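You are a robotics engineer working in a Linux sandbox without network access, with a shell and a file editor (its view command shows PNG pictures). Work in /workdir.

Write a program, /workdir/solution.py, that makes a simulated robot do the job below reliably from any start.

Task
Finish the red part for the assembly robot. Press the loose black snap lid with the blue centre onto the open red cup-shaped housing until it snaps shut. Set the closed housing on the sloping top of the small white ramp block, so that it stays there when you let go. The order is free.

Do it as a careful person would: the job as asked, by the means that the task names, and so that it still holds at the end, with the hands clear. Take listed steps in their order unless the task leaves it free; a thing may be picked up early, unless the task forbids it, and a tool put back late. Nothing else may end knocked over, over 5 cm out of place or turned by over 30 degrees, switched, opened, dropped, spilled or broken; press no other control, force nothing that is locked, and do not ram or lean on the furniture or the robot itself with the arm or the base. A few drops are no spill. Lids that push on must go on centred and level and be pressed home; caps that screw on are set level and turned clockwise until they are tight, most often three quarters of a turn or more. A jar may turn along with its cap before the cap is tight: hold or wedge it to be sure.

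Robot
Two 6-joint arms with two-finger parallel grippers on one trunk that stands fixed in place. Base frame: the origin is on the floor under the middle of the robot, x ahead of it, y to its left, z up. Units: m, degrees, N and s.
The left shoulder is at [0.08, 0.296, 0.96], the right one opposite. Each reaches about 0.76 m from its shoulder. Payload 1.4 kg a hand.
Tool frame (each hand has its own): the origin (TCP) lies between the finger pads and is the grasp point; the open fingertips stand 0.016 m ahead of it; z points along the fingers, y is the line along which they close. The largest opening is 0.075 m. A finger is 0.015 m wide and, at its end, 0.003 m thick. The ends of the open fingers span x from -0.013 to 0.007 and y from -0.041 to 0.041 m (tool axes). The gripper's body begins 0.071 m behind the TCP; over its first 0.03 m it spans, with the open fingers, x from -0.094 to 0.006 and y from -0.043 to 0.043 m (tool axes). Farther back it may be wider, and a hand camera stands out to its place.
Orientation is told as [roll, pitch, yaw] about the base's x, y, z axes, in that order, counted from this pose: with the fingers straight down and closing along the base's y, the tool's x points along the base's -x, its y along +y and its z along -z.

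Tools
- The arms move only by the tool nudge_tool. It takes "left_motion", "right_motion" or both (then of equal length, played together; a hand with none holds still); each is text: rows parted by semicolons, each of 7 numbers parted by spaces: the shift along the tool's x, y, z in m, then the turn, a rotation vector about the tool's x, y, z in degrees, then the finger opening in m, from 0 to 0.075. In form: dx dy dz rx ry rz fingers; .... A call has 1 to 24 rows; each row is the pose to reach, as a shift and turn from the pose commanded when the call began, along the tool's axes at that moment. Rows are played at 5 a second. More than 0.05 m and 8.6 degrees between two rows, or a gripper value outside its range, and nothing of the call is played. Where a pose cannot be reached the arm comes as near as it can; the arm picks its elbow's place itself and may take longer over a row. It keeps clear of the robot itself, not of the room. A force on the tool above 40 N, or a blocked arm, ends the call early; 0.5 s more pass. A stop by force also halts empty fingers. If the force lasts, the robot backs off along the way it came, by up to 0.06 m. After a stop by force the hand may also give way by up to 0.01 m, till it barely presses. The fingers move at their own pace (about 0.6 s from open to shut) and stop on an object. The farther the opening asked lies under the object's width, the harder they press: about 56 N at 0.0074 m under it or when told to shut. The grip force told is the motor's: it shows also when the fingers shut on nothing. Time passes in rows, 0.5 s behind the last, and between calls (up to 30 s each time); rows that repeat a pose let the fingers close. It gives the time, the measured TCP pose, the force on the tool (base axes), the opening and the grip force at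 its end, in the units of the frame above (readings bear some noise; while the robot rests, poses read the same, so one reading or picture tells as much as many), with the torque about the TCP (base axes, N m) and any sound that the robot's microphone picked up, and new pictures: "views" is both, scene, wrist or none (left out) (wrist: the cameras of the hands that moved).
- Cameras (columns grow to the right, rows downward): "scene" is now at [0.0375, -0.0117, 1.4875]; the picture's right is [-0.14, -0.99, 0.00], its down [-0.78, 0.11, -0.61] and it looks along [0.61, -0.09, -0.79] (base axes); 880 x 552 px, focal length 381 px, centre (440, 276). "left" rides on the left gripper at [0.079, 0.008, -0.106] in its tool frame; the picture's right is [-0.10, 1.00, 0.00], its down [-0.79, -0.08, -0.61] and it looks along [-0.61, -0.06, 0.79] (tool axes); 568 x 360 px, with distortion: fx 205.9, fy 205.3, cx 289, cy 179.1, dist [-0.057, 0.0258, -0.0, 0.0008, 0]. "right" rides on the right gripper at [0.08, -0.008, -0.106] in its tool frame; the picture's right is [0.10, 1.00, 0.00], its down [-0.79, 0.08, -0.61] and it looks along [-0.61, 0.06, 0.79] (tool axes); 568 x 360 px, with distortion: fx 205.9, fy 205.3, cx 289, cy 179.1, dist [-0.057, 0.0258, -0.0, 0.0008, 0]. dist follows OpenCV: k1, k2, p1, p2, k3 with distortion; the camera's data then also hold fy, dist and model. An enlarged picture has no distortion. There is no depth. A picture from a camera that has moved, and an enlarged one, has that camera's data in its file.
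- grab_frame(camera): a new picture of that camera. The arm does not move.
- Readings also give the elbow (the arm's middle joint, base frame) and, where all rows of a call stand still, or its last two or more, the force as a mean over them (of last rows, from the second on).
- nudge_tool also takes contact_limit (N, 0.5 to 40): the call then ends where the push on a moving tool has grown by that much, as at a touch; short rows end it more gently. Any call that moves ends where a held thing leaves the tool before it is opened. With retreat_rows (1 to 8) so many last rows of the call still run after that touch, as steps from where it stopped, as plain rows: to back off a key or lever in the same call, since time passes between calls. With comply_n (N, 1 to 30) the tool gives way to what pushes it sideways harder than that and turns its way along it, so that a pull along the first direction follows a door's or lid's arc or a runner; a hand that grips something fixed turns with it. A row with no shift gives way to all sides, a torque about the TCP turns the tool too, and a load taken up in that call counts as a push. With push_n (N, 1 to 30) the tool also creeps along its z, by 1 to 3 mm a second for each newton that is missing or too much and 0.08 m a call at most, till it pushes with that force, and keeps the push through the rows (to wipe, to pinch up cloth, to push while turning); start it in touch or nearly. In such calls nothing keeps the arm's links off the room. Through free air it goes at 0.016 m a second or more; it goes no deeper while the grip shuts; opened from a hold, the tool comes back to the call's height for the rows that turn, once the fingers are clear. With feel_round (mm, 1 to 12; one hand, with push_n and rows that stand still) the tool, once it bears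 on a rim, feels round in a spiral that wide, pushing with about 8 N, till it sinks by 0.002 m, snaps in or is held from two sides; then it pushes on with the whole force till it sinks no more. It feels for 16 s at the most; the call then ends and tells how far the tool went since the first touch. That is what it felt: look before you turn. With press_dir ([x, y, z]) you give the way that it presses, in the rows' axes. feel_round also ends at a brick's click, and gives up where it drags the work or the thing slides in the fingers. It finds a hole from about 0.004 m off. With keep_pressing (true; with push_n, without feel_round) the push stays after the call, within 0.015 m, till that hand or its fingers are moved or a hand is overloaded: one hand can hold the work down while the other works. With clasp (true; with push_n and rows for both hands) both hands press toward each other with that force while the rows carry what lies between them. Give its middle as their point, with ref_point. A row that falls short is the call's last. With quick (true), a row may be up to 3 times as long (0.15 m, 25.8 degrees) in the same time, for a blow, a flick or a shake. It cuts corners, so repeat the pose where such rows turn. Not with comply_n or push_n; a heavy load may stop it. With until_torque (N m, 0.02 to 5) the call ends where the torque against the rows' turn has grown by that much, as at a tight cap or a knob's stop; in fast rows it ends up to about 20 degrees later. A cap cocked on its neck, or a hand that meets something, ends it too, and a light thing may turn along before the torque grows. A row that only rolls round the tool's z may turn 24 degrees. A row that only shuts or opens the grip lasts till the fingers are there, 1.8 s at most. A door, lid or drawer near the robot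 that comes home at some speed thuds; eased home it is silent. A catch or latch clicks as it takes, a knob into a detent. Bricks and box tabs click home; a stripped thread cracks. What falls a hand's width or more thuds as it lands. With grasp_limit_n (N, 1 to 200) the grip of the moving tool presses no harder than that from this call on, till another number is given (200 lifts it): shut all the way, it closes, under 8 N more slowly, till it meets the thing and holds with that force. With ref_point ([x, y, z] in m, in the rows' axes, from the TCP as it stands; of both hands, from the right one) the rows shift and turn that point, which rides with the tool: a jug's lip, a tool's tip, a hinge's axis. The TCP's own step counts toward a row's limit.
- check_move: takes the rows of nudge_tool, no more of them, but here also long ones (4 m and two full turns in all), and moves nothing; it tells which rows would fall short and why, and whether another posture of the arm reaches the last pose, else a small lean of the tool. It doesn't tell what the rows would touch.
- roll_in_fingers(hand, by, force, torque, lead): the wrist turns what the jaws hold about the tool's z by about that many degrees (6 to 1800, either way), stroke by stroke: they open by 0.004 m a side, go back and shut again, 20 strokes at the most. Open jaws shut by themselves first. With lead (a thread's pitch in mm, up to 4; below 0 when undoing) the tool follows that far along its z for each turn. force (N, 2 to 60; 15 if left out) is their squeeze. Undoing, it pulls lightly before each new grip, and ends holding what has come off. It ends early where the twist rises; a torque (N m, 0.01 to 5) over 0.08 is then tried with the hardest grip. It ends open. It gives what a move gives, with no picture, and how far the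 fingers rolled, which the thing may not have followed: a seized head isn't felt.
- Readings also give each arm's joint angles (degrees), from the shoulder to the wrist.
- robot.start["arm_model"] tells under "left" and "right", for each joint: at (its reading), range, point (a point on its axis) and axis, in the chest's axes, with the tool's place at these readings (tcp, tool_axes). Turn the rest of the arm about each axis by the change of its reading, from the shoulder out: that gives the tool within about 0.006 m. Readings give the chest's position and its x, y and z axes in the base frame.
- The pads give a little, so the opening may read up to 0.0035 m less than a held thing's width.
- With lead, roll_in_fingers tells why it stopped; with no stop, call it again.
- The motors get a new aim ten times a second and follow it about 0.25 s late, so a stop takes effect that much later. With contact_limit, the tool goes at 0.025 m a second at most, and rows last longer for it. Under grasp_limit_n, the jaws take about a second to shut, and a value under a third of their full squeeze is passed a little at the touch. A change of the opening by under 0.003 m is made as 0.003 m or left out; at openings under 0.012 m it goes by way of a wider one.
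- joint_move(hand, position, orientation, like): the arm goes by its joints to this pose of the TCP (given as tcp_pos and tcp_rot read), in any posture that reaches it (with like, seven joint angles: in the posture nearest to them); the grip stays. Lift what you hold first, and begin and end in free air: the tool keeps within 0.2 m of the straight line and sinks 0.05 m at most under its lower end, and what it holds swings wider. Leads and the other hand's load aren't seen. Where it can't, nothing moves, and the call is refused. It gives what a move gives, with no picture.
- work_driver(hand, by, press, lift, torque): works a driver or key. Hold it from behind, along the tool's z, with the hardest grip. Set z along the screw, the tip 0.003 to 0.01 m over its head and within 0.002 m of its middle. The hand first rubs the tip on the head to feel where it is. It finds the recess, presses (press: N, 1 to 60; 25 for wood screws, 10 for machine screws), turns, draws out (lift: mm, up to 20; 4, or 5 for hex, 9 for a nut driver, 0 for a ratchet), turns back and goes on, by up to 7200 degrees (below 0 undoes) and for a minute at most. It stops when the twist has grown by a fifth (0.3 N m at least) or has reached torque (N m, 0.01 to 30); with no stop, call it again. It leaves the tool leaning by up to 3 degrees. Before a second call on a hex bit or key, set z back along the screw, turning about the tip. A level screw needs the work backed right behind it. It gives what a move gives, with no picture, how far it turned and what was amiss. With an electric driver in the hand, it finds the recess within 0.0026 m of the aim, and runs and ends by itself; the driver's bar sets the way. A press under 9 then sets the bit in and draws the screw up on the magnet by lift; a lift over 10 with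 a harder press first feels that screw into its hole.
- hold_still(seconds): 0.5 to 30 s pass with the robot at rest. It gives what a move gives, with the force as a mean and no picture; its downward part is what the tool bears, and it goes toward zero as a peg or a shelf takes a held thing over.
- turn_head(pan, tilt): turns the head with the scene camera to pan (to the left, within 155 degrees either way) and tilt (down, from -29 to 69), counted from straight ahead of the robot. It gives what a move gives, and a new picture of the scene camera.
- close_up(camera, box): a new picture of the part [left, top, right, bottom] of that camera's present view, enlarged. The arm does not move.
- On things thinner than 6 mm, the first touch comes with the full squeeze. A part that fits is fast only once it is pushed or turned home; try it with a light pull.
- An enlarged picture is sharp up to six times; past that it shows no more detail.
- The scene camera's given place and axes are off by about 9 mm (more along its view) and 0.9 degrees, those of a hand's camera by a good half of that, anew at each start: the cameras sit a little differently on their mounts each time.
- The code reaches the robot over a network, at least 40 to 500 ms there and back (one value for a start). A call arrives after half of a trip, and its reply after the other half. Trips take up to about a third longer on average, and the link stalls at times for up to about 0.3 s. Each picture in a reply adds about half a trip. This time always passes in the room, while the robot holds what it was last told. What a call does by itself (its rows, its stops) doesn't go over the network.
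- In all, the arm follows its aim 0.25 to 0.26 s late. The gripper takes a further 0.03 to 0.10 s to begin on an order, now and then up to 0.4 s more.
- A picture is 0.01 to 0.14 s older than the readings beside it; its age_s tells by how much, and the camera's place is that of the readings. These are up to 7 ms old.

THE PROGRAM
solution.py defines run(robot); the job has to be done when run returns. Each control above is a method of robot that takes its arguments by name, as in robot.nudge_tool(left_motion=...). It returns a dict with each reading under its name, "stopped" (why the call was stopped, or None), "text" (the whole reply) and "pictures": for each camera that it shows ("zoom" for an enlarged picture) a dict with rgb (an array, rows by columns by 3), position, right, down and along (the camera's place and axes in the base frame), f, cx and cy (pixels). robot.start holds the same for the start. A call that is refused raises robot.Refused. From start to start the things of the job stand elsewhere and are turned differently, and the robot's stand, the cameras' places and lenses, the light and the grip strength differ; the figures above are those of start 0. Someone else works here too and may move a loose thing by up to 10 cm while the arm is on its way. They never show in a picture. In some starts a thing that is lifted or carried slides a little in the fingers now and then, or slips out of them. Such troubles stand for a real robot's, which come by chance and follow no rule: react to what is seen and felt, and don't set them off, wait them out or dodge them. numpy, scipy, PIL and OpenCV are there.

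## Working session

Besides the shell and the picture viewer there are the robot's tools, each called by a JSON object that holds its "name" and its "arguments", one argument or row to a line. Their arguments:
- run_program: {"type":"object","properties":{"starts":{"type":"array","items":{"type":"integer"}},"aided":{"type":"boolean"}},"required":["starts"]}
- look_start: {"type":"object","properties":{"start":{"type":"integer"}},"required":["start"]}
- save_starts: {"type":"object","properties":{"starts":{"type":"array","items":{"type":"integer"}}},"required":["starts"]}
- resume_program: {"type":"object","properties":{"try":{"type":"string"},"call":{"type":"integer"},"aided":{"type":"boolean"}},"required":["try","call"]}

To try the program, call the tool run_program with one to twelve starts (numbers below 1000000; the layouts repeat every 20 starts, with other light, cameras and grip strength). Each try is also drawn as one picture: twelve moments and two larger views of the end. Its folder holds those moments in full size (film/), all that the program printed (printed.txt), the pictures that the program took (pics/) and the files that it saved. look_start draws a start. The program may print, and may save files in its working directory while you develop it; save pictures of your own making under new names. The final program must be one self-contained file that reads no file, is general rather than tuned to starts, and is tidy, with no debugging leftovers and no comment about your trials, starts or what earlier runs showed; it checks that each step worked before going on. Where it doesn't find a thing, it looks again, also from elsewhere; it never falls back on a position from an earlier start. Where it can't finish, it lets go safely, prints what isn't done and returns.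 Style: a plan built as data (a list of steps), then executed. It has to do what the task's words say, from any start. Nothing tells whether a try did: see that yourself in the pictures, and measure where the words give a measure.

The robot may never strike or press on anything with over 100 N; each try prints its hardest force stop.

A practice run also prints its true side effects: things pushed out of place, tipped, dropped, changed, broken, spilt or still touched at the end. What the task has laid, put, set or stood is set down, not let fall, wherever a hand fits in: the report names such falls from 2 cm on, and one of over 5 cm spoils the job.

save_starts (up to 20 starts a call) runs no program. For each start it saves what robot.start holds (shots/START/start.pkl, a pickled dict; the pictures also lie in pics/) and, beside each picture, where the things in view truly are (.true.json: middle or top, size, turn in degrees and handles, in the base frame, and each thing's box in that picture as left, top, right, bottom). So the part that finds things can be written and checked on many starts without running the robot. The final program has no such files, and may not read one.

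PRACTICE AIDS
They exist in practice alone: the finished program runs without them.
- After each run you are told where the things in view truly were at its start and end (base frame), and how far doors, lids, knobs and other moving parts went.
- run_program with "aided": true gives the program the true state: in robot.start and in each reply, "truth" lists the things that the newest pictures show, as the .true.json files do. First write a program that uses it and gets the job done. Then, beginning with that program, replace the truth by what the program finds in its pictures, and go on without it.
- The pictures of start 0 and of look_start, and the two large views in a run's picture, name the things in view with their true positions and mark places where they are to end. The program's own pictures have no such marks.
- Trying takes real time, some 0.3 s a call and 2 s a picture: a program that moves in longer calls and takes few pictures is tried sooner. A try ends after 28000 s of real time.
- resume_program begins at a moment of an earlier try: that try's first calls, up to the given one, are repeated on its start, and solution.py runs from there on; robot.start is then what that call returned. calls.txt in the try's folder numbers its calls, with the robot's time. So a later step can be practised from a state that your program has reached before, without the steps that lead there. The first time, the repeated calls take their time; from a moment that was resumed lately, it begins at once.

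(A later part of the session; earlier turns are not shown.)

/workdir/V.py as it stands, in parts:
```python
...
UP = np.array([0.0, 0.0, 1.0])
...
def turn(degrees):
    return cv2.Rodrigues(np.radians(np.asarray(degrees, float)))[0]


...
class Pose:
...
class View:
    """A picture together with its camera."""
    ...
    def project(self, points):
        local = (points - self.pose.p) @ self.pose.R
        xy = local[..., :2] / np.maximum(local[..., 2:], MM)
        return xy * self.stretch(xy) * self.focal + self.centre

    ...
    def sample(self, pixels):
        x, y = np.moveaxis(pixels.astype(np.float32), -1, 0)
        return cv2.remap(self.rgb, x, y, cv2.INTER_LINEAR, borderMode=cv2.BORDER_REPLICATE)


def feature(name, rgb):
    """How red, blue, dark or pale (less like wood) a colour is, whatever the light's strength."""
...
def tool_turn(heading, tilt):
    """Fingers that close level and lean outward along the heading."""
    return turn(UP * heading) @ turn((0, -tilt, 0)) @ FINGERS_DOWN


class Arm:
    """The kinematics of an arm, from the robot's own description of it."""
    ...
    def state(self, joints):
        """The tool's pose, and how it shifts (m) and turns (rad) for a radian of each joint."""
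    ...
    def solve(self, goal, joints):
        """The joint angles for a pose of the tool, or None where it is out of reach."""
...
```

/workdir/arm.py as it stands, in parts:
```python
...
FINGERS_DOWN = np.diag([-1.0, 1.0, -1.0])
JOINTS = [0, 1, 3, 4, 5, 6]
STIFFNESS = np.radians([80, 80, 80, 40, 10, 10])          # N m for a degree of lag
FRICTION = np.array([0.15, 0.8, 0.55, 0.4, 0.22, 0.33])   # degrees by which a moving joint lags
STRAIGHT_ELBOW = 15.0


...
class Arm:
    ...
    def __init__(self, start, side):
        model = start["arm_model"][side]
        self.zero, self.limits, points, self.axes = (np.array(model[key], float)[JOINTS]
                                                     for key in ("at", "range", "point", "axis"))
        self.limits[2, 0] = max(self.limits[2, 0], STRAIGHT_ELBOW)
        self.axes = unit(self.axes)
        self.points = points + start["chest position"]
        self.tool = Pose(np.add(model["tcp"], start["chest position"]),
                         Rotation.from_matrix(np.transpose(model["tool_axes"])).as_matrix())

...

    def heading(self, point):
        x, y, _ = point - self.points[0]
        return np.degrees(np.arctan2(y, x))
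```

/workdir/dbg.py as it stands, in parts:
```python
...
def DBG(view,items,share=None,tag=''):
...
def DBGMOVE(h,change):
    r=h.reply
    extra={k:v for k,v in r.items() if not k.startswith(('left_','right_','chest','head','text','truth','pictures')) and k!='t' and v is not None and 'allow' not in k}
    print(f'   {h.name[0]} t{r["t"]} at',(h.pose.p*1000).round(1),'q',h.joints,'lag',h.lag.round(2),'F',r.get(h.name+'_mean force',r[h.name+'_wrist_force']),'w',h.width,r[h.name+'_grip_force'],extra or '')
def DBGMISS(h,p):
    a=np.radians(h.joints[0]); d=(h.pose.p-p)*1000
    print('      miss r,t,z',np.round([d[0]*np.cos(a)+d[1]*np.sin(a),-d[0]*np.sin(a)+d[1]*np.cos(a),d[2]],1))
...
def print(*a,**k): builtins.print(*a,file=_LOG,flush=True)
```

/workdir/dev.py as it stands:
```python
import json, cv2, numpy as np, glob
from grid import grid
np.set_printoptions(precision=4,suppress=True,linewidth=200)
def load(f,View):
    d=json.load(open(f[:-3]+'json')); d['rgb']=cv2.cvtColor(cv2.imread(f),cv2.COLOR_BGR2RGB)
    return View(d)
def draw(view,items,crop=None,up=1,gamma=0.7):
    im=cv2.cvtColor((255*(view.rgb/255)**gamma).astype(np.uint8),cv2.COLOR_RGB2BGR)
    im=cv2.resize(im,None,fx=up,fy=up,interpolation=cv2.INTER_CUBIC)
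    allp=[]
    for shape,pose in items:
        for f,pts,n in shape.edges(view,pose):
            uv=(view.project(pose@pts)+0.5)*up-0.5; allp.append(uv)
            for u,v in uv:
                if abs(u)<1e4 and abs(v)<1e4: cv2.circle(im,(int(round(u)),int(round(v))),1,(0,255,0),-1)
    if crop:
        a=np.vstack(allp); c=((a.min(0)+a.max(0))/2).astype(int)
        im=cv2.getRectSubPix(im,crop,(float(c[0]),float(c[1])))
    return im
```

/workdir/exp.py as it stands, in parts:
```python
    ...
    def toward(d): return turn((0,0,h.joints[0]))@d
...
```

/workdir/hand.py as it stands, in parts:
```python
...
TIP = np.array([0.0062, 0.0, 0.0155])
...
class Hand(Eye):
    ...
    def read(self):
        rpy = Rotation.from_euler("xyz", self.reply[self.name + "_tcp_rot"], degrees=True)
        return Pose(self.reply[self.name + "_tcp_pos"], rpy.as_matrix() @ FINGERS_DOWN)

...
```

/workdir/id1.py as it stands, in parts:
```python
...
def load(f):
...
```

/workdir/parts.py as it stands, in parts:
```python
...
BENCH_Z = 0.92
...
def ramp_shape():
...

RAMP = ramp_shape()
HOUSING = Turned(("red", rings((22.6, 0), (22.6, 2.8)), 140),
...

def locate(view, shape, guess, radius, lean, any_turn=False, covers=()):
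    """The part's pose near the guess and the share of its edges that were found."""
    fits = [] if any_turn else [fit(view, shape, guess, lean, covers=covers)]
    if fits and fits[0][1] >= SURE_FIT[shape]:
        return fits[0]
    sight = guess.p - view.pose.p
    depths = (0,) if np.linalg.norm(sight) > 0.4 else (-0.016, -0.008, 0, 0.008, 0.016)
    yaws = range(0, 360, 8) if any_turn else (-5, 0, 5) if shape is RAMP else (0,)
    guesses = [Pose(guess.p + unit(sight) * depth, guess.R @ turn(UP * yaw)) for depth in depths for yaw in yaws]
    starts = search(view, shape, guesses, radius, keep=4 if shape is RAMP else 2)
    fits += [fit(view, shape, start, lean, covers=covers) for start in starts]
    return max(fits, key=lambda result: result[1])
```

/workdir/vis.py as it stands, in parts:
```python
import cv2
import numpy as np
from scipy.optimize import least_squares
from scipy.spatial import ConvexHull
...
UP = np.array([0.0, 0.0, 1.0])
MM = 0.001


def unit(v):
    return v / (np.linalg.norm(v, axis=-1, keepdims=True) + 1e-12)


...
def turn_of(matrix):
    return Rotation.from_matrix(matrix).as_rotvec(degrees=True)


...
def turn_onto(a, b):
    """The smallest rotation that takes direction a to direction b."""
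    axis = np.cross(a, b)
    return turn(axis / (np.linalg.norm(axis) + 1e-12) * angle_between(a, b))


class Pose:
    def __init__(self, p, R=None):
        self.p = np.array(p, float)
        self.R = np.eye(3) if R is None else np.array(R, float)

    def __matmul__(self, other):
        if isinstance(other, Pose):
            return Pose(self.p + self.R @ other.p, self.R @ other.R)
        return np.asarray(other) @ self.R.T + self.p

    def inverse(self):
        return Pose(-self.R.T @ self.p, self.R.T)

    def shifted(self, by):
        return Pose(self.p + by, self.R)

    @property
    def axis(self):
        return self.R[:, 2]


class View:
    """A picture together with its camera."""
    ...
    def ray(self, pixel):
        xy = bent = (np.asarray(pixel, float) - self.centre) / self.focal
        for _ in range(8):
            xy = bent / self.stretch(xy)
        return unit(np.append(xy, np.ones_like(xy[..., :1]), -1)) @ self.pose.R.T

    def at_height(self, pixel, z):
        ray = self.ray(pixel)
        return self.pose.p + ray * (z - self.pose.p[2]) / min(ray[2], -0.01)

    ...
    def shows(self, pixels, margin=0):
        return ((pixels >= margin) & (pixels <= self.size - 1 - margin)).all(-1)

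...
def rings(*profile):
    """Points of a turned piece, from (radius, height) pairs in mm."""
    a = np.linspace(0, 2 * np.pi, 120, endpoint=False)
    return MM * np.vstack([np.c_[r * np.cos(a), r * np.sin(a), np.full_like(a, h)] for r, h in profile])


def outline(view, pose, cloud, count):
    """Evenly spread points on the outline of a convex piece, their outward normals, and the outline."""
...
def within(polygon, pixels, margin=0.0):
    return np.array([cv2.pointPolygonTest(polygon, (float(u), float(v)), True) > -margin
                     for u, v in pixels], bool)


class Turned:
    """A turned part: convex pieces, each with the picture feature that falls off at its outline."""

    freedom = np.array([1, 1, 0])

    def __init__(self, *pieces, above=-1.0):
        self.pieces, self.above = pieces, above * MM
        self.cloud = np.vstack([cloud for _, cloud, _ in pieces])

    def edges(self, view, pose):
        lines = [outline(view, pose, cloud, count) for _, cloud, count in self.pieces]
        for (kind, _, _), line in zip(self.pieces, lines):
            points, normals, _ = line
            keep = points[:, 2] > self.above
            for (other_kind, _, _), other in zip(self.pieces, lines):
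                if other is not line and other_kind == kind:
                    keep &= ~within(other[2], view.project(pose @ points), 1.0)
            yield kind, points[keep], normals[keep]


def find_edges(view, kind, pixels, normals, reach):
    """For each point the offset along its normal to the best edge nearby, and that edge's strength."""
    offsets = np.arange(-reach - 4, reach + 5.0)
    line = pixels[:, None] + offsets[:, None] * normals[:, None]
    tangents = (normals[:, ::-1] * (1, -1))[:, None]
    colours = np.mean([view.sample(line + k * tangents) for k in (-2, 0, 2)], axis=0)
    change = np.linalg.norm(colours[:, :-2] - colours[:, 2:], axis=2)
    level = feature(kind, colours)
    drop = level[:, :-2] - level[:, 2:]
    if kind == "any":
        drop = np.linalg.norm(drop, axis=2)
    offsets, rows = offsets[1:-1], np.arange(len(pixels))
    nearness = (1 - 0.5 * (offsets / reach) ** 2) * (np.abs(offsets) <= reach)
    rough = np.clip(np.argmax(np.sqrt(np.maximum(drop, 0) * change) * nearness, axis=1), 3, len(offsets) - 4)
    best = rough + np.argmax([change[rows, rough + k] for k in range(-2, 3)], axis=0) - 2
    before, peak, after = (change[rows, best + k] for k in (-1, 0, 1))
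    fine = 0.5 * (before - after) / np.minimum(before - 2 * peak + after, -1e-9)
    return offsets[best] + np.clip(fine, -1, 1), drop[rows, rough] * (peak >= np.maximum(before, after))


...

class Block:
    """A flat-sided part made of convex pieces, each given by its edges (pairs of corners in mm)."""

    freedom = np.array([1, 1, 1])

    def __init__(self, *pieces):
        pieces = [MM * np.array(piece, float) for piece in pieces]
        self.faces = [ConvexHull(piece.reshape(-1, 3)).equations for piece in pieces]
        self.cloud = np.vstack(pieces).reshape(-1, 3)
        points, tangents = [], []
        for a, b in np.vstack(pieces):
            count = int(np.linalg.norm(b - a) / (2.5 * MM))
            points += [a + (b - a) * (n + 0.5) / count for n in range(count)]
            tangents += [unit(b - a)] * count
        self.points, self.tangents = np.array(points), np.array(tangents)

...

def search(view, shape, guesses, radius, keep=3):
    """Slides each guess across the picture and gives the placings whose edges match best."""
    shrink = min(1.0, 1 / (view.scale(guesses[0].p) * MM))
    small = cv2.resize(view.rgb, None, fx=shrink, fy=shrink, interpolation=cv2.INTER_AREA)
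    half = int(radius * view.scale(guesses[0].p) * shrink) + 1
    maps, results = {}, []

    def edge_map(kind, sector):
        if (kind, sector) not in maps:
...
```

View /workdir/start0/pics/000_scene.png

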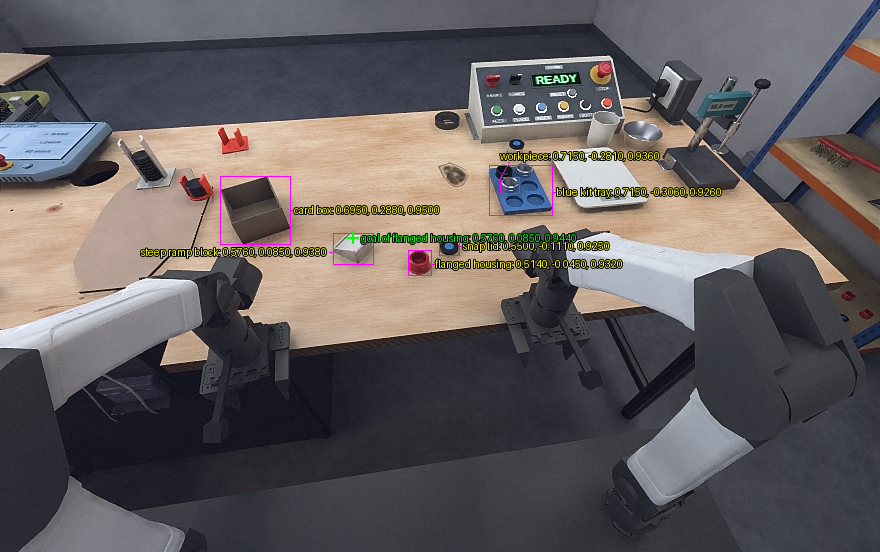

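```bash
cd /workdir && python3 - <<'E'
import json,pickle,numpy as np
L=np.array([.06,.3]);R=np.array([.06,-.3])
for n in range(20):
    t=json.load(open(f'shots/{n}/pics/000_scene.true.json'))['things']
    d={x['name']:x for x in t}
    s=pickle.load(open(f'shots/{n}/start.pkl','rb'))
    out=f'{n:2d} '
    for k in ('snap lid','flanged housing','steep ramp block','card box'):
        if k in d:
            c=np.array(d[k]['centre'][:2])
            out+=f"{k.split()[-1][:4]} {c[0]:.3f} {c[1]:6.3f} "+(f"L{np.linalg.norm(c-L):.2f} R{np.linalg.norm(c-R):.2f}" if k!='card box' else '')+(f" yaw{d[k]['yaw']:5.0f}" if 'block' in k else '')+' | '
        else: out+=k+' ? | '
    print(out, s['chest position'],np.round(s['chest axes'][0],3))
s=pickle.load(open(f'shots/1/start.pkl','rb'))
print(s['arm_model']['left']); print([k for k in s])
E
cat t1.py; cat exp_lid.py | head -70
```

```text
 0 lid 0.550 -0.111 L0.64 R0.53 | hous 0.514 -0.045 L0.57 R0.52 | bloc 0.576  0.085 L0.56 R0.64 yaw   52 | box 0.695  0.288  |  [0.0, -0.0001, 0.96] [1. 0. 0.]
 1 lid 0.500 -0.087 L0.59 R0.49 | hous 0.479  0.077 L0.47 R0.56 | bloc 0.480  0.168 L0.44 R0.63 yaw -149 | box 0.645  0.288  |  [0.0002, 0.0, 0.96] [1. 0. 0.]
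 2 lid 0.500 -0.064 L0.57 R0.50 | hous 0.555  0.004 L0.58 R0.58 | bloc 0.478  0.235 L0.42 R0.68 yaw -104 | box 0.645  0.338  |  [0.0002, 0.0002, 0.96] [1. 0. 0.]
 3 lid 0.500 -0.153 L0.63 R0.46 | hous 0.463 -0.079 L0.55 R0.46 | bloc 0.491  0.164 L0.45 R0.63 yaw   13 | box 0.645  0.338  |  [-0.0004, 0.0, 0.96] [1. 0. 0.]
 4 lid 0.500 -0.174 L0.65 R0.46 | hous 0.476 -0.007 L0.52 R0.51 | bloc 0.489  0.139 L0.46 R0.61 yaw  -36 | box 0.645  0.338  |  [-0.0001, -0.0, 0.9601] [1. 0. 0.]
 5 lid 0.500 -0.068 L0.57 R0.50 | hous 0.423  0.080 L0.42 R0.53 | bloc 0.490  0.076 L0.48 R0.57 yaw  -93 | box 0.645  0.438  |  [0.0002, -0.0, 0.9599] [1. 0. 0.]
 6 lid 0.550 -0.082 L0.62 R0.54 | hous 0.487  0.049 L0.50 R0.55 | bloc 0.470  0.128 L0.44 R0.59 yaw  -97 | box 0.695  0.288  |  [-0.0001, 0.0003, 0.9601] [1. 0. 0.]
 7 lid 0.500 -0.160 L0.64 R0.46 | hous 0.483 -0.061 L0.56 R0.49 | bloc 0.518  0.089 L0.50 R0.60 yaw  138 | box 0.645  0.238  |  [0.0002, -0.0, 0.96] [1. 0. 0.]
 8 lid 0.500 -0.183 L0.65 R0.46 | hous 0.531 -0.010 L0.56 R0.55 | bloc 0.452  0.053 L0.46 R0.53 yaw   -6 | box 0.645  0.338  |  [0.0, 0.0, 0.9601] [1. 0. 0.]
 9 lid 0.500 -0.125 L0.61 R0.47 | hous 0.497 -0.052 L0.56 R0.50 | bloc 0.485  0.156 L0.45 R0.62 yaw   56 | box 0.645  0.338  |  [0.0001, 0.0003, 0.9601] [1. 0. 0.]
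10 lid 0.500 -0.171 L0.64 R0.46 | hous 0.490 -0.060 L0.56 R0.49 | bloc 0.497  0.088 L0.49 R0.58 yaw -134 | box 0.645  0.338  |  [0.0001, 0.0, 0.9599] [1. 0. 0.]
11 lid 0.500 -0.129 L0.61 R0.47 | hous 0.476  0.080 L0.47 R0.56 | bloc 0.515  0.195 L0.47 R0.67 yaw   92 | box 0.645  0.238  |  [0.0, 0.0, 0.9599] [1. 0. 0.]
12 snap lid ? | hous 0.539  0.066 L0.53 R0.60 | bloc 0.429  0.203 L0.38 R0.62 yaw  -93 | box 0.645  0.288  |  [-0.0, 0.0001, 0.9598] [1. 0. 0.]
13 lid 0.500 -0.173 L0.65 R0.46 | hous 0.480  0.004 L0.51 R0.52 | bloc 0.513  0.176 L0.47 R0.66 yaw  158 | box 0.645  0.338  |  [-0.0, -0.0001, 0.96] [1. 0. 0.]
14 lid 0.500  0.013 L0.53 R0.54 | hous 0.534  0.161 L0.49 R0.66 | bloc 0.438  0.165 L0.40 R0.60 yaw    2 | box 0.645  0.388  |  [0.0001, 0.0, 0.9597] [1. 0. 0.]
15 lid 0.500 -0.081 L0.58 R0.49 | hous 0.508  0.031 L0.52 R0.56 | bloc 0.559  0.201 L0.51 R0.71 yaw  -14 | box 0.645  0.438  |  [-0.0, 0.0, 0.96] [1. 0. 0.]
16 lid 0.500  0.025 L0.52 R0.55 | hous 0.498  0.092 L0.48 R0.59 | bloc 0.492  0.360 L0.44 R0.79 yaw  -34 | box 0.645  0.388  |  [0.0, -0.0001, 0.96] [1. 0. 0.]
17 lid 0.500 -0.135 L0.62 R0.47 | hous 0.502 -0.059 L0.57 R0.50 | bloc 0.520  0.049 L0.52 R0.58 yaw   23 | box 0.645  0.238  |  [0.0, -0.0001, 0.9599] [1. 0. 0.]
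18 lid 0.500 -0.065 L0.57 R0.50 | hous 0.560  0.097 L0.54 R0.64 | bloc 0.432  0.126 L0.41 R0.57 yaw -175 | box 0.645  0.338  |  [0.0001, 0.0001, 0.9602] [1. 0. 0.]
19 lid 0.500 -0.187 L0.66 R0.45 | hous 0.456 -0.086 L0.55 R0.45 | bloc 0.495  0.101 L0.48 R0.59 yaw  -64 | box 0.645  0.338  |  [-0.0001, 0.0001, 0.9602] [1. 0. 0.]
{'at': [0.48, 4.76, 0.0, 87.36, 86.78, 90.37, -0.16], 'range': [[-148.0, 173.0], [-88.0, 118.0], [0.0, 0.0], [2.0, 175.0], [-88.0, 88.0], [2.0, 178.0], [-118.0, 118.0]], 'point': [[0.06, 0.3, -0.0409], [0.08, 0.2998, 0.0], [0.08, 0.2998, 0.0], [0.1019, 0.2996, 0.2631], [0.349, 0.2975, 0.314], [0.3899, 0.2972, 0.2407], [0.3511, 0.2978, 0.2047]], 'axis': [[0.0, 0.0, -1.0], [0.0084, 1.0, 0.0], [0.0, 0.0, 0.0], [0.0084, 1.0, 0.0], [0.0084, 1.0, 0.0], [0.9998, -0.0084, 0.0192], [-0.0192, -0.0063, 0.9998]], 'slides': [False, False, False, False, False, False, False], 'tcp': [0.3096, 0.2991, 0.0729], 'tool_axes': [[-0.9998, 0.0111, -0.0192], [0.011, 0.9999, 0.0065], [0.0192, 0.0063, -0.9998]]}
['stopped', 'text', 't', 'left_tcp_pos', 'left_tcp_rot', 'left_wrist_force', 'left_ft_torque', 'left_gripper_width', 'left_grip_force', 'left_joint angles', 'left_elbow', 'right_tcp_pos', 'right_tcp_rot', 'right_wrist_force', 'right_ft_torque', 'right_gripper_width', 'right_grip_force', 'right_joint angles', 'right_elbow', 'chest position', 'chest axes', 'head pan, tilt', 'pictures', 'arm_model']
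exec(open('vis.py').read()+open('parts.py').read())
from dev import *
import pickle,time
for i in range(20):
    s=pickle.load(open(f'shots/{i}/start.pkl','rb')); v=View(s['pictures']['scene'])
    T={t['name']:t for t in json.load(open(f'shots/{i}/pics/000_scene.true.json'))['things']}
    o=[]
    for n,sh in (('flanged housing',HOUSING),('snap lid',LID),('steep ramp block',RAMP)):
        c=spots(v,sh,.92); o.append([int(1000*np.linalg.norm(p.p[:2]-T[n]['centre'][:2])) if n in T else p.p.round(2) for p in c])
    print(i,o)
for s in [0,1,2,4,5,7,10,11,13,18]:
    T={t['name']:t for t in json.load(open(f'runs/003_start{s}/truth.json'))}
    full=load(f'runs/003_start{s}/pics/001_scene.png',View); o=[]; t0=time.time()
    for k,n,sh in ((2,'flanged housing',HOUSING),(4,'snap lid',LID),(3,'steep ramp block',RAMP)):
        v=load(f'runs/003_start{s}/pics/00{k}_zoom.png',View)
        g=min(spots(full,sh,.92),key=lambda p:np.linalg.norm(p.p[:2]-T[n]['centre'][:2]))
        p,q=locate(v,sh,g,.02,1.5,any_turn=sh is RAMP)
        o+=[((p.p-np.r_[T[n]['centre'][:2],.92])*1000).round().astype(int),round(float(q),2)]
    print(s,*o,round((np.degrees(np.arctan2(p.R[1,0],p.R[0,0]))-T[n]['yaw']+180)%360-180,1),round(time.time()-t0,1))
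def TRUTH(h):
    t=h.robot.grab_frame(camera='scene').get('truth') or []
    if isinstance(t,dict): t=t.get('things',t)
    d={x['name']:x for x in t}
    print('TRUTH',{k:(d[k]['centre'],d[k]['tilt']) for k in ('snap lid','flanged housing') if k in d})
def run(robot):
    rng=np.random.default_rng()
    eye=Eye(robot); eye.whole=eye.take(robot.turn_head(pan=0,tilt=50))
    lid=eye.inspect(LID,spots(eye.whole,LID,BENCH_Z)[0],.02); hs=eye.inspect(HOUSING,spots(eye.whole,HOUSING,BENCH_Z)[0],.02)
    h=Hand(robot,'right')
    head=h.arm.heading
    tilt=28
    h.go(Pose([.38,-.3,1.03],tool_turn(0,tilt)))
    R=tool_turn(head(lid.p),tilt)
    at=lambda p,z: Pose(p+UP*z-R@TIP,R)
    h.go(at(lid.p,.055))
    h.find_fingertips()
    lid=h.level_by(h.inspect(LID,lid,.03))
    h.opening=.056
    h.go(at(lid.p,.02),within=.002)
    lid=h.level_by(h.inspect(LID,lid,.01))
    for k in range(6):
        if not h.creep(h.pose@TIP,lid.p+UP*.0035-h.pose@TIP,np.array([.7,1.5,1])*MM): break
    h.set_fingers(0)
    lid=h.inspect(LID,lid,.01); print('tip vs lid',(h.pose@TIP-lid.p)*1000)
    held=h.pose.inverse()@lid
    h.go(h.pose.shifted(UP*.035))
    h.go(Pose(hs.p+UP*.042-tool_turn(head(hs.p),tilt)@held.p,tool_turn(head(hs.p),tilt)))
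    a=rng.uniform(0,2*np.pi); off=np.array([np.cos(a),np.sin(a),0])*rng.uniform(0,.0001); print('OFFSET',off*1000)
    def look():
        nonlocal hs,held,lid
        view=h.close_up(np.vstack([hs@HOUSING.cloud,h.pose@held@LID.cloud]),.004)
        lid,s1=locate(view,LID,h.pose@held,.004,6); held=h.pose.inverse()@lid
        hs,s2=locate(view,HOUSING,hs,.006,6,covers=[outline(view,lid,LID.cloud,8)[2]])
        DBG(view,[(LID,lid),(HOUSING,hs)],(s1,s2))
        d=turn((0,0,-h.joints[0]))@(hs.R.T@(lid.p-hs.p))*1000
        print('LOOK lid-housing r,t,z',d.round(2),round(angle_between(lid.axis,hs.axis),1),'held',held.p*1000)
    for z in (.036,.032):
        hs=h.level_by(h.inspect(HOUSING,hs,.025))
        look()
        R=turn_onto(lid.axis,UP)@h.pose.R
        h.go(Pose(hs.p+off+UP*z-R@held.p,R),within=.003,stride=.01)
    for k in range(10):
        look()
        if not h.creep(lid.p,hs@(off+UP*.030)-lid.p,np.array([.4,2.5,.6])*MM): break
    TRUTH(h)
    for k in range(4):
        z=h.pose.p[2]
        h.advance(np.array([0,np.degrees(max(lid.p[2]-hs.p[2]-.023,.002)/.49),0,0,0,0]),stride=.004)
        look()
        if z-h.pose.p[2]<.0005 and k: break
    TRUTH(h)
    f=0
    for k in range(7):
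        h.lean_on(lid.p,-UP*4); f+=4; print('FORCE',f)
        look()
        if 'click' in h.reply['text'] or lid.p[2]-hs.p[2]<.0232: break
    TRUTH(h)
    h.lean_on(lid.p,UP*f)
    h.drive(-h.lag)
    look()
    h.set_fingers(.056)
    look(); TRUTH(h)
    h.go(h.pose.shifted(UP*.02))
    held=h.pose.inverse()@lid
    look()
```

```bash
cd /workdir && python3 - <<'E'
exec(open('V.py').read())
import pickle
np.set_printoptions(precision=3,suppress=True,linewidth=200)
for n in (0,1,6,16):
    s=pickle.load(open(f'shots/{n}/start.pkl','rb')); v=View(s['pictures']['scene'])
    xs=np.arange(.26,.46,.01)
    for y in (0,-.1):
        px=v.project(np.array([(x,y,.92) for x in xs]))
        c=v.sample(px[None])[0]
        print(n,y,feature('pale',c).round(1))
print(xs)
s=pickle.load(open(f'shots/1/start.pkl','rb'))
a=Arm(s,'right'); TIP=np.array([0.0062,0,0.0155])
K=np.radians([80,80,80,40,10,10])
for r in (.42,.46,.5,.53,.56,.59,.62):
  for tilt in (20,25,30,35,40,45):
    R=tool_turn(30,tilt); p=a.points[0]*[1,1,0]+turn(UP*30)@[r,0,.92+.026]
    q=a.solve(Pose(p-R@TIP,R),a.zero)
    if q is None: continue
    T,J=a.state(q); F=-UP*24
    ch=J.T@np.r_[F,np.cross(p-T.p,F)]/K
    print(r,tilt,q.round(0),ch.round(1),np.linalg.norm(a.state(q+ch)[0].p-T.p).round(3))
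E
grep -h "'snap'\|heard" runs/016_*/log.txt | head -3; ls runs/016_*
```

```text
0 0 [ 0.1  0.1  0.1  0.1  0.1  0.1  0.1  0.2  0.1 -0.2 -0.3 -0.3 -0.3 -0.3 -0.2 -0.3 -0.3 -0.3 -0.3 -0.3]
0 -0.1 [ 0.1  0.1  0.1  0.2  0.2  0.2  0.2  0.2  0.1 -0.2 -0.2 -0.2 -0.3 -0.3 -0.3 -0.3 -0.3 -0.3 -0.3 -0.3]
1 0 [ 0.1  0.1  0.  -0.2 -0.3 -0.3 -0.3 -0.2 -0.2 -0.3 -0.3 -0.3 -0.3 -0.3 -0.3 -0.3 -0.3 -0.3 -0.3 -0.3]
1 -0.1 [ 0.1  0.1 -0.1 -0.3 -0.3 -0.2 -0.3 -0.3 -0.3 -0.3 -0.3 -0.3 -0.3 -0.3 -0.3 -0.3 -0.3 -0.3 -0.3 -0.3]
6 0 [ 0.1  0.1  0.1  0.1  0.1  0.1  0.1  0.1 -0.  -0.2 -0.4 -0.4 -0.4 -0.4 -0.3 -0.4 -0.4 -0.4 -0.4 -0.4]
6 -0.1 [ 0.1  0.1  0.1  0.1  0.1  0.1  0.1  0.1 -0.1 -0.3 -0.4 -0.4 -0.4 -0.4 -0.4 -0.4 -0.4 -0.4 -0.4 -0.4]
16 0 [ 0.2  0.2  0.2  0.1 -0.2 -0.3 -0.2 -0.3 -0.3 -0.3 -0.3 -0.3 -0.3 -0.3 -0.3 -0.3 -0.3 -0.3 -0.3 -0.3]
16 -0.1 [ 0.2  0.2  0.2  0.1 -0.2 -0.2 -0.3 -0.3 -0.3 -0.3 -0.3 -0.3 -0.3 -0.3 -0.3 -0.3 -0.3 -0.3 -0.3 -0.3]
[0.26 0.27 0.28 0.29 0.3  0.31 0.32 0.33 0.34 0.35 0.36 0.37 0.38 0.39 0.4  0.41 0.42 0.43 0.44 0.45]
0.42 20 [30. 24. 79. 57. 90.  0.] [ 0.   6.9  5.   1.4 -0.   0. ] 0.077
0.42 25 [30. 19. 87. 49. 90.  0.] [ 0.   6.9  5.4  2.2 -0.   0. ] 0.083
0.42 30 [30. 14. 95. 41. 90.  0.] [ 0.   6.9  5.8  2.9 -0.   0. ] 0.09
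0.42 35 [ 30.  10. 102.  33.  90.   0.] [ 0.   6.9  6.1  3.6 -0.   0. ] 0.097
0.42 40 [ 30.   6. 109.  25.  90.   0.] [ 0.   6.9  6.4  4.3 -0.   0. ] 0.104
0.42 45 [ 30.   2. 116.  17.  90.   0.] [ 0.   6.9  6.7  5.  -0.   0. ] 0.111
0.46 20 [30. 34. 64. 62. 90.  0.] [ 0.   7.6  5.   1.4 -0.   0. ] 0.086
0.46 25 [30. 28. 74. 53. 90.  0.] [ 0.   7.6  5.4  2.2 -0.   0. ] 0.092
0.46 30 [30. 23. 83. 44. 90.  0.] [ 0.   7.6  5.8  2.9 -0.   0. ] 0.099
0.46 35 [30. 18. 91. 35. 90.  0.] [ 0.   7.6  6.1  3.6 -0.   0. ] 0.106
0.46 40 [30. 14. 99. 27. 90.  0.] [ 0.   7.6  6.4  4.3 -0.   0. ] 0.113
0.46 45 [ 30.  11. 106.  18.  90.   0.] [ 0.   7.6  6.7  5.  -0.   0. ] 0.12
0.5 20 [30. 48. 40. 72. 90.  0.] [ 0.   8.2  4.9  1.4 -0.   0. ] 0.094
0.5 25 [30. 39. 56. 59. 90.  0.] [ 0.   8.2  5.4  2.2 -0.   0. ] 0.101
0.5 30 [30. 33. 68. 49. 90.  0.] [ 0.   8.2  5.8  2.9 -0.   0. ] 0.108
0.5 35 [30. 28. 78. 39. 90.  0.] [ 0.   8.2  6.1  3.6 -0.   0. ] 0.115
0.5 40 [30. 23. 87. 30. 90.  0.] [ 0.   8.2  6.5  4.3 -0.   0. ] 0.122
0.5 45 [30. 19. 95. 20. 90.  0.] [ 0.   8.2  6.8  5.  -0.   0. ] 0.129
0.53 25 [30. 51. 35. 68. 90.  0.] [ 0.   8.8  5.2  2.2 -0.   0. ] 0.107
0.53 30 [30. 42. 54. 54. 90.  0.] [ 0.   8.8  5.7  2.9 -0.   0. ] 0.115
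0.53 35 [30. 35. 67. 43. 90.  0.] [ 0.   8.8  6.1  3.6 -0.   0. ] 0.123
0.53 40 [30. 30. 77. 33. 90.  0.] [ 0.   8.8  6.5  4.3 -0.   0. ] 0.13
0.53 45 [30. 26. 86. 23. 90.  0.] [ 0.   8.8  6.8  5.  -0.   0. ] 0.137
0.56 30 [30. 55. 29. 65. 90.  0.] [ 0.   9.3  5.6  2.9 -0.   0. ] 0.121
0.56 35 [30. 44. 51. 49. 90.  0.] [ 0.   9.3  6.1  3.6 -0.   0. ] 0.131
0.56 40 [30. 38. 65. 37. 90.  0.] [ 0.   9.3  6.5  4.3 -0.   0. ] 0.138
0.56 45 [30. 33. 75. 27. 90.  0.] [ 0.   9.3  6.8  5.  -0.   0. ] 0.146
0.59 35 [30. 62. 19. 64. 90.  0.] [ 0.   9.8  5.8  3.6 -0.   0. ] 0.136
0.59 40 [30. 47. 48. 44. 90.  0.] [ 0.   9.8  6.5  4.3 -0.   0. ] 0.147
0.59 45 [30. 41. 62. 32. 90.  0.] [ 0.   9.8  6.8  5.  -0.   0. ] 0.155
0.62 45 [30. 51. 45. 39. 90.  0.] [ 0.  10.3  6.8  5.  -0.   0. ] 0.163
   r t106.1 at [488.8  -3.6 954.7] q [34.7 47.  45.  63.1 89.9 -1.5] lag [ 0.    6.04  3.44  1.47 -0.2   0.12] F [-5.0, -2.7, 14.9] w 0.0384 53.8 {'heard': 'snap'}
   r t82.4 at [485.8  -4.8 954.8] q [34.5 48.8 41.4 66.6 88.5 -3.6] lag [0.1  7.32 4.09 2.08 0.33 0.02] F [-3.2, -1.9, 19.2] w 0.0382 54.0 {'heard': 'snap'}
   r t108.8 at [497.5  -1.9 954.9] q [34.5 53.1 33.6 69.4 90.6 -0.2] lag [ 0.    7.36  2.73  1.85 -0.44  0.04] F [-6.2, -4.9, 14.2] w 0.0383 53.8 {'heard': 'snap'}
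runs/016_start24:
calls.txt
dbg_001.jpg
dbg_002.jpg
dbg_003.jpg
dbg_004.jpg
dbg_005.jpg
dbg_006.jpg
dbg_007.jpg
dbg_008.jpg
dbg_009.jpg
dbg_010.jpg
dbg_011.jpg
dbg_012.jpg
dbg_013.jpg
dbg_014.jpg
dbg_015.jpg
dbg_016.jpg
dbg_017.jpg
dbg_018.jpg
dbg_019.jpg
dbg_020.jpg
dbg_021.jpg
dbg_022.jpg
dbg_023.jpg
dbg_024.jpg
dbg_025.jpg
dbg_026.jpg
dbg_027.jpg
dbg_028.jpg
dbg_029.jpg
dbg_030.jpg
dbg_031.jpg
dbg_032.jpg
film
film.png
log.txt
pics
printed.txt
solution.py

runs/016_start44:
calls.txt
dbg_001.jpg
dbg_002.jpg
dbg_003.jpg
dbg_004.jpg
dbg_005.jpg
dbg_006.jpg
dbg_007.jpg
dbg_008.jpg
dbg_009.jpg
dbg_010.jpg
dbg_011.jpg
dbg_012.jpg
dbg_013.jpg
dbg_014.jpg
dbg_015.jpg
dbg_016.jpg
dbg_017.jpg
dbg_018.jpg
dbg_019.jpg
dbg_020.jpg
dbg_021.jpg
dbg_022.jpg
dbg_023.jpg
dbg_024.jpg
dbg_025.jpg
dbg_026.jpg
dbg_027.jpg
film
film.png
log.txt
pics
printed.txt
solution.py

runs/016_start64:
calls.txt
dbg_001.jpg
dbg_002.jpg
dbg_003.jpg
dbg_004.jpg
dbg_005.jpg
dbg_006.jpg
dbg_007.jpg
dbg_008.jpg
dbg_009.jpg
dbg_010.jpg
dbg_011.jpg
dbg_012.jpg
dbg_013.jpg
dbg_014.jpg
dbg_015.jpg
dbg_016.jpg
dbg_017.jpg
dbg_018.jpg
dbg_019.jpg
dbg_020.jpg
dbg_021.jpg
dbg_022.jpg
dbg_023.jpg
dbg_024.jpg
dbg_025.jpg
dbg_026.jpg
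dbg_027.jpg
dbg_028.jpg
dbg_029.jpg
dbg_030.jpg
dbg_031.jpg
dbg_032.jpg
dbg_033.jpg
dbg_034.jpg
dbg_035.jpg
dbg_036.jpg
dbg_037.jpg
film
film.png
log.txt
pics
printed.txt
solution.py

runs/016_start84:
calls.txt
dbg_001.jpg
dbg_002.jpg
dbg_003.jpg
dbg_004.jpg
dbg_005.jpg
dbg_006.jpg
dbg_007.jpg
dbg_008.jpg
dbg_009.jpg
dbg_010.jpg
dbg_011.jpg
dbg_012.jpg
dbg_013.jpg
dbg_014.jpg
dbg_015.jpg
dbg_016.jpg
dbg_017.jpg
dbg_018.jpg
dbg_019.jpg
dbg_020.jpg
dbg_021.jpg
dbg_022.jpg
film
film.png
log.txt
pics
printed.txt
solution.py
```

```bash
cd /workdir && mkdir -p old && cp vis.py parts.py arm.py hand.py dbg.py exp.py old/ && python3 - <<'E'
import re
s=open('vis.py').read()
s=s.replace('''import cv2
import numpy as np
''','''"""Snaps the lid onto the red housing and sets the closed housing on the ramp block.

The head camera finds the parts, a plan is made as a list of steps, and each step is steered and checked
by the hand's own camera. When a step fails, the robot lets go safely, looks again and plans anew.
"""
from collections import namedtuple

import cv2
import numpy as np
''')
s=s.replace('''MM = 0.001


def unit''','''MM = 0.001


# ---------------------------------------------------------------- geometry

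def unit''')
s=s.replace('''    @property
    def axis(self):
        return self.R[:, 2]


class View:''','''    def toward(self, other, part):
        return Pose(self.p + part * (other.p - self.p), turn(part * turn_of(other.R @ self.R.T)) @ self.R)

    @property
    def axis(self):
        return self.R[:, 2]


# ---------------------------------------------------------------- finding shapes in pictures

class View:''')
old=s[s.index('class Turned:'):s.index('def find_edges')]
new='''class Turned:
    """A turned part: convex pieces, each with the picture feature that falls off at its outline."""

    freedom = np.array([1, 1, 0])

    def __init__(self, *pieces, mark=None, above=-1.0):
        self.pieces, self.mark, self.above = pieces, mark, above * MM
        self.cloud = np.vstack([cloud for _, cloud, _ in pieces])
        self.hull = ConvexHull(self.cloud).equations

    def edges(self, view, pose):
        lines = [outline(view, pose, cloud, count) for _, cloud, count in self.pieces]
        for (kind, _, _), line in zip(self.pieces, lines):
            points, normals, _ = line
            keep = points[:, 2] > self.above
            for other in lines:
                if other is not line:
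                    keep &= ~within(other[2], view.project(pose @ points), 1.0)
            yield kind, points[keep], normals[keep]
        if self.mark is not None:
            yield "blue", *outline(view, pose, self.mark, 100)[:2]


'''
blk=s[s.index('class Block:'):s.index('def search')]
s=s.replace(blk,'')
blk=blk.replace('''        points, tangents = [], []
''','''        self.hull = ConvexHull(self.cloud).equations
        points, tangents = [], []
''')
s=s.replace(old,new+blk)
open('vis.py','w').write(s)

p=open('parts.py').read()
a=p.index('RAMP = ramp_shape()'); b=p.index('def locate')
p=p[:a]+'''def lid_shapes(height):
    disc = rings((20, height + 4.15), (20, height + 9.27), (19.44, height + 10))
    return ("any", disc, 140), rings((9.0, height + 10.3))


LID_HOME = 21.8
FLANGE = ("red", rings((22.6, 0), (22.6, 2.8)), 140)
(DISC, CENTRE), (SHUT_DISC, SHUT_CENTRE) = lid_shapes(0), lid_shapes(LID_HOME)
HOUSING = Turned(FLANGE, ("red", rings((19.72, 2.8), (19.87, 24.3), (17.75, 26.57)), 140))
CLOSED = Turned(FLANGE, ("red", rings((19.72, 2.8), (19.87, 24.3)), 140), SHUT_DISC, mark=SHUT_CENTRE)
LID = Turned(DISC, mark=CENTRE)
LID_TOP = Turned(DISC, mark=CENTRE, above=4.5)
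RAMP = ramp_shape()
SPOT = "spot"

NAME = {HOUSING: "housing", CLOSED: "closed housing", LID: "lid", RAMP: "ramp", SPOT: "free spot"}
SURE_FIT = {HOUSING: 0.85, CLOSED: 0.8, LID: 0.8, LID_TOP: 0.8, RAMP: 0.8}
GOOD_FIT = {HOUSING: 0.6, CLOSED: 0.6, LID: 0.6, LID_TOP: 0.6, RAMP: 0.5}
PATCH = {HOUSING: ("red", 0.013, 300, 3500), CLOSED: ("red", 0.008, 200, 3500),      # colour, height, mm²
         LID: ("blue", 0.01, 40, 500), RAMP: ("pale", 0.02, 700, 6500)}
ABOVE_WOOD = {"red": 0.22, "blue": 0.33, "pale": 0.16}


def colours_at(view, points):
    pixels = view.project(points)
    pixels = np.rint(pixels[view.shows(pixels)]).astype(int)
    return view.rgb[pixels[:, 1], pixels[:, 0]]


def wood_colour(view):
    samples = colours_at(view, np.array([(x, y, BENCH_Z) for x in np.linspace(0.4, 0.65, 12)
                                         for y in np.linspace(-0.25, 0.3, 24)]))
    if len(samples) < 10:
        samples = view.rgb.reshape(-1, 3)
    return np.median(samples[samples.sum(1) >= np.median(samples.sum(1))], axis=0)


def unlike_wood(kind, colours, wood):
    return feature(kind, colours) > feature(kind, wood) + ABOVE_WOOD[kind]


def patches(view, shape):
    """Places on the bench where a patch of the part's colour and rough size shows."""
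    kind, height, least, most = PATCH[shape]
    wood = wood_colour(view)
    mask = unlike_wood(kind, view.rgb, wood)
    if shape is RAMP:
        mask &= view.rgb.sum(2) > 0.6 * wood.sum()
    _, _, stats, middles = cv2.connectedComponentsWithStats(mask.astype(np.uint8))
    found = []
    for area, middle in zip(stats[1:, cv2.CC_STAT_AREA], middles[1:]):
        place = view.at_height(middle, BENCH_Z + height)
        if least < area / (view.scale(place) * MM) ** 2 < most and 0.25 < place[0] < 0.73 and abs(place[1]) < 0.55:
            found.append(Pose(place - UP * height))
    return sorted(found, key=lambda pose: np.linalg.norm(pose.p[:2] - (0.48, 0.05)))


def bare_places(view):
    """Places on the near part of the bench with nothing but wood around them."""
    wood, disc = wood_colour(view), rings(*((radius, 0) for radius in range(10, 61, 10)))
    for x in np.arange(0.38, 0.55, 0.02):
        for y in np.arange(-0.26, 0.27, 0.02):
            place = Pose((x, y, BENCH_Z))
            colours = colours_at(view, place @ disc)
            taken = unlike_wood("red", colours, wood) | unlike_wood("pale", colours, wood)
            if len(colours) == len(disc) and taken.mean() < 0.02:
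                yield place


def cover(view, shape, pose):
    return cv2.convexHull(view.project(pose @ shape.cloud).astype(np.float32))


'''+p[b:]
open('parts.py','w').write(p)
E
cat > hand.py <<'E'


# ---------------------------------------------------------------- eyes and hands

TIP = np.array([0.0062, 0.0, 0.0155])      # midway between the corners of the fingertips, in the tool's frame
TIP_HALF_THICKNESS = 0.0013
FINE_JOINTS = [0, 1, 3]
SHOULDER = 1
WIDE, READY, SHUT = 0.075, 0.056, 0.0
LONGEST_LAG = 0.105                        # an aim farther from the tool than this counts as a blocked arm


def hand_balls(opening):
    """Centres and radii of balls that fill out the fingers and the gripper's body; the camera comes last."""
    finger = MM * np.array([(4, 14, 2), (-4, 14, 2), (3, 0, 3), (-18, 0, 3), (2, -15, 4), (-16, -15, 4),
                            (-34, -15, 4), (2, -35, 4), (-27, -35, 4), (-56, -35, 4)])
    balls = [(x, side * (opening / 2 + radius), z, radius) for x, z, radius in finger for side in (-1, 1)]
    balls += [(x, y, -0.085, 0.015) for x in (-0.08, -0.04, 0) for y in (-0.03, 0, 0.03)]
    balls = np.array(balls + [(0.05, 0, -0.13, 0.015), (0.088, 0, -0.118, 0.026)])
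    return balls[:, :3], balls[:, 3]


class Trouble(Exception):
    """A step did not work; the robot lets go, looks again and plans anew."""


class Eye:
    """A camera that finds the parts."""

    name = "scene"
    lean = 1.5

    def __init__(self, robot):
        self.robot = robot
        self.whole = View(robot.start["pictures"][self.name])

    def take(self, reply):
        return View(next(iter(reply["pictures"].values())))

    def overview(self):
        self.whole = self.take(self.robot.grab_frame(camera=self.name))

    def close_up(self, points, margin):
        pixels = self.whole.project(points)
        border = margin * self.whole.scale(points.mean(0))
        low, high = pixels.min(0) - border, pixels.max(0) + border
        size = np.clip(high - low, self.whole.size / 6, self.whole.size)
        corner = np.clip((low + high - size) / 2, 0, self.whole.size - size)
        return self.take(self.robot.close_up(camera=self.name, box=[int(v) for v in (*corner, *(corner + size))]))

    def spot(self, view, shape, guess, radius, before=(), any_turn=False):
        """The shape's pose near the guess, or None; `before` lists the shapes and poses that may hide it."""
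        covers = [cover(view, *thing) for thing in before]
        pose, share = locate(view, shape, guess, radius, self.lean, any_turn, covers)
        DBG(view, [(shape, pose)], share, NAME.get(shape, "lid top"))
        return pose if share >= GOOD_FIT[shape] else None

    def inspect(self, shape, guess, radius, before=(), any_turn=False):
        return self.spot(self.close_up(guess @ shape.cloud, radius), shape, guess, radius, before, any_turn)


class Hand(Eye):
    """An arm with its gripper and camera. `pose` is the tool's pose as read, put right by what the camera saw."""

    lean = 6.0

    def __init__(self, robot, side):
        self.name = side
        super().__init__(robot)
        self.arm = Arm(robot.start, side)
        self.lag = np.zeros(6)
        self.reply = robot.start
        self.mount = self.read().inverse() @ self.whole.pose
        self.skew = np.eye(3)
        self.knows_camera = False
        self.opening = WIDE
        self.load = self.held = None
        self.sounds = []
        self.note(robot.start)

    def read(self):
        rpy = Rotation.from_euler("xyz", self.reply[self.name + "_tcp_rot"], degrees=True)
        return Pose(self.reply[self.name + "_tcp_pos"], rpy.as_matrix() @ FINGERS_DOWN)

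    def note(self, reply=None):
        if reply:
            self.reply = reply
            self.sounds.append(str(reply.get("heard")))
        self.pose = self.read() @ Pose((0, 0, 0), self.skew)
        self.width = self.reply[self.name + "_gripper_width"]
        self.joints = np.array(self.reply[self.name + "_joint angles"])[JOINTS]
        self.whole.pose = self.pose @ self.mount

    def take(self, reply):
        if self.name + "_tcp_pos" in reply:
            self.note(reply)
        view = super().take(reply)
        view.pose = self.pose @ self.mount
        return view

    @property
    def tip(self):
        return self.pose @ TIP

    @property
    def grips(self):
        return self.opening == SHUT and 0.033 < self.width < 0.047

    def joints_for(self, goal):
        step = self.read().inverse() @ Pose(goal.p, goal.R @ self.skew.T)
        return self.arm.solve(self.arm.state(self.joints)[0] @ step, self.joints)

    def drive(self, change, stride=0.035, hold=0, loaded=False):
        """Shifts the motors' aim by these angles in one call, and keeps track of how far each joint lags."""
        before, aim = self.joints, self.joints + self.lag
        step = self.arm.state(aim)[0].inverse() @ self.arm.state(aim + change)[0]
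        spin = turn_of(step.R)
        count = int(np.clip(np.ceil(max(np.linalg.norm(step.p) / stride, np.linalg.norm(spin) / 7)), 1, 24 - hold))
        parts = [(k + 1) / count for k in range(count)] + [1.0] * hold
        rows = ";".join(" ".join(f"{v:.5f}" for v in (*step.p * part, *spin * part, self.opening)) for part in parts)
        self.note(self.robot.nudge_tool(**{self.name + "_motion": rows}))
        self.lag = aim + change - self.joints
        DBGMOVE(self, change)
        if self.reply["stopped"]:
            self.lag = np.zeros(6)
            raise Trouble(f"the {self.name} hand was stopped: {self.reply['stopped']}")
        if self.load and not self.grips:
            raise Trouble(f"the {NAME[self.load]} has left the {self.name} hand")
        if not loaded:
            moved = self.joints - before
            self.lag += 0.5 * (np.abs(moved) > 0.35) * (np.sign(moved) * FRICTION - self.lag)

    def advance(self, angles, stride=0.035):
        """Turns the joints by these angles, allowing for their friction; the others are left at ease."""
        way = np.sign(angles)
        self.drive(angles + way * np.maximum(FRICTION, way * self.lag) - self.lag, stride)

    def go(self, goal, near=0.006, stride=0.035):
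        """Moves straight through free air."""
        for _ in range(2):
            joints = self.joints_for(goal)
            if joints is None:
                raise Trouble(f"the {self.name} hand cannot reach its goal")
            angles = joints - self.joints
            self.advance(angles * (np.abs(angles) > LEAST_TURN), stride)
            DBGMISS(self, goal.p)
            if np.linalg.norm(goal.p - self.pose.p) < near:
                return

    def travel(self, goal, stride=0.035):
        """Moves through free air, with the fingers leaning as much farther outward as the reach needs."""
        across = np.cross(self.arm.outward(goal.p), UP)
        for lean in range(0, 45, 4):
            R = turn(across * lean) @ goal.R
            leaning = Pose(goal @ TIP - R @ TIP, R)
            if self.joints_for(leaning.shifted(self.arm.outward(goal.p) * 0.005)) is not None:
                break
        self.go(leaning, stride=stride)

    def creep(self, shift, least):
        """Shifts the fingertips finely, by one joint for each direction: base, shoulder and wrist."""
        rates = self.arm.state(self.joints)[1][:, FINE_JOINTS]
        rates = rates[:3] + np.cross(rates[3:].T, self.tip - self.pose.p).T
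        turns = np.linalg.solve(rates, shift)
        angles = np.zeros(6)
        angles[FINE_JOINTS] = np.degrees(turns) * (np.abs(turns) * np.linalg.norm(rates, axis=0) > least)
        self.advance(angles, stride=0.008)

    def sink(self, depth):
        """Lowers the hand by the shoulder alone, which keeps it from straying sideways."""
        rate = self.arm.state(self.joints)[1][2, SHOULDER]
        self.advance(np.eye(6)[SHOULDER] * np.degrees(-depth / rate), stride=0.004)

    def touch_down(self, farthest):
        """Lowers the load until something bears it, which shows in the shoulder's lag."""
        floor = self.pose.p[2] - farthest
        for _ in range(30):
            self.sink(0.004)
            if self.lag[SHOULDER] > FRICTION[SHOULDER] + 0.9:
                return
            if self.pose.p[2] < floor:
                break
        raise Trouble(f"the {self.name} hand found nothing to set its load on")

    def lean_on(self, point, force):
        """Changes the push of the hand at that point by this force, and leaves its pose as it is."""
        self.drive(self.arm.lag_for(self.joints, point - self.pose.p, force), stride=0.01, hold=1, loaded=True)

    def ease(self):
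        self.drive(-self.lag, stride=0.01, loaded=True)

    def set_fingers(self, opening):
        self.opening, self.load = opening, None
        self.drive(np.zeros(6), hold=2)

    def find_fingertips(self):
        """Finds the camera's true place on the hand from where it sees the two open fingertips."""
        span = np.array([0, self.width / 2 + TIP_HALF_THICKNESS, 0])
        tips = self.pose @ np.array([TIP - span, TIP + span])
        view = self.close_up(tips, 0.02)
        scale = view.scale(tips[0])
        grid = np.dstack(np.meshgrid(*map(np.arange, view.size))).astype(float)
        grey, rays = view.rgb[..., :2].sum(2), []
        for tip in tips:
            pixel = view.project(tip)
            ahead = unit(view.project(tip + self.pose.R @ (MM, 0, 0)) - pixel)
            near = np.linalg.norm(grid - pixel, axis=2) < 0.018 * scale
            dark, light = np.percentile(grey[near], (4, 60))
            mask = near & (grey < (dark + light) / 2)
            _, labels, stats, _ = cv2.connectedComponentsWithStats(mask.astype(np.uint8))
            if light < 1.6 * dark or len(stats) < 2:
                return
            finger = grid[labels == 1 + np.argmax(stats[1:, cv2.CC_STAT_AREA])]
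            reach = finger @ ahead
            end = finger[reach > reach.max() - 0.7 * MM * scale].mean(0)
            rays.append(view.ray(end + ahead * (reach.max() - end @ ahead)) @ self.pose.R)
        ranges = np.linalg.lstsq(np.column_stack([-rays[0], rays[1]]), 2 * span, rcond=None)[0]
        seen = self.mount.p + ranges[:, None] * np.array(rays)
        error = seen.mean(0) - TIP
        DBG(view, [], 0, f"tips {(error * 1000).round(1)} {((seen[1] - seen[0] - 2 * span) * 1000).round(1)}")
        if np.linalg.norm(error) < 0.016 and np.linalg.norm(seen[1] - seen[0] - 2 * span) < 0.002:
            self.mount, self.knows_camera = self.mount.shifted(-error), True
            self.note()

    def level_by(self, seen, axis):
        """Takes the hand's true lean from a part whose axis is known; gives that part's corrected pose."""
        in_tool = self.pose.inverse() @ seen
        skew = self.read().R.T @ turn_onto(seen.axis, axis) @ self.pose.R
        if np.linalg.norm(turn_of(skew)) < 12:
            self.skew = skew
            self.note()
        return self.pose @ in_tool
E
python3 - <<'E'
s=open('/workdir/arm.py').read()
s=s.replace('''STRAIGHT_ELBOW = 15.0
''','''LEAST_TURN = np.array([0.05, 0.15, 0.15, 0.15, 0.15, 0.15])
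STRAIGHT_ELBOW = 15.0
''')
s=s.replace('''        self.limits[2, 0] = max(self.limits[2, 0], STRAIGHT_ELBOW)
''','''        self.limits += (2, -2)
        self.limits[2, 0] = STRAIGHT_ELBOW
''')
s=s.replace('''    def heading(self, point):
        x, y, _ = point - self.points[0]
        return np.degrees(np.arctan2(y, x))
''','''    def lag_for(self, joints, lever, force):
        """By how much the soft joints must be aimed ahead to push with this force, at `lever` from the TCP."""
        return self.state(joints)[1].T @ np.r_[force, np.cross(lever, force)] / STIFFNESS

    def stray(self, joints, lag):
        """How far the aim lies from the tool under that lag."""
        return np.linalg.norm(self.state(joints + lag)[0].p - self.state(joints)[0].p)

    def reach(self, point):
        return np.linalg.norm((point - self.points[0])[:2])

    def outward(self, point):
        return unit((point - self.points[0]) * (1, 1, 0))

    def heading(self, point):
        x, y, _ = self.outward(point)
        return np.degrees(np.arctan2(y, x))
''')
open('/workdir/arm.py','w').write(s)
E
```

```text
(no output)
```

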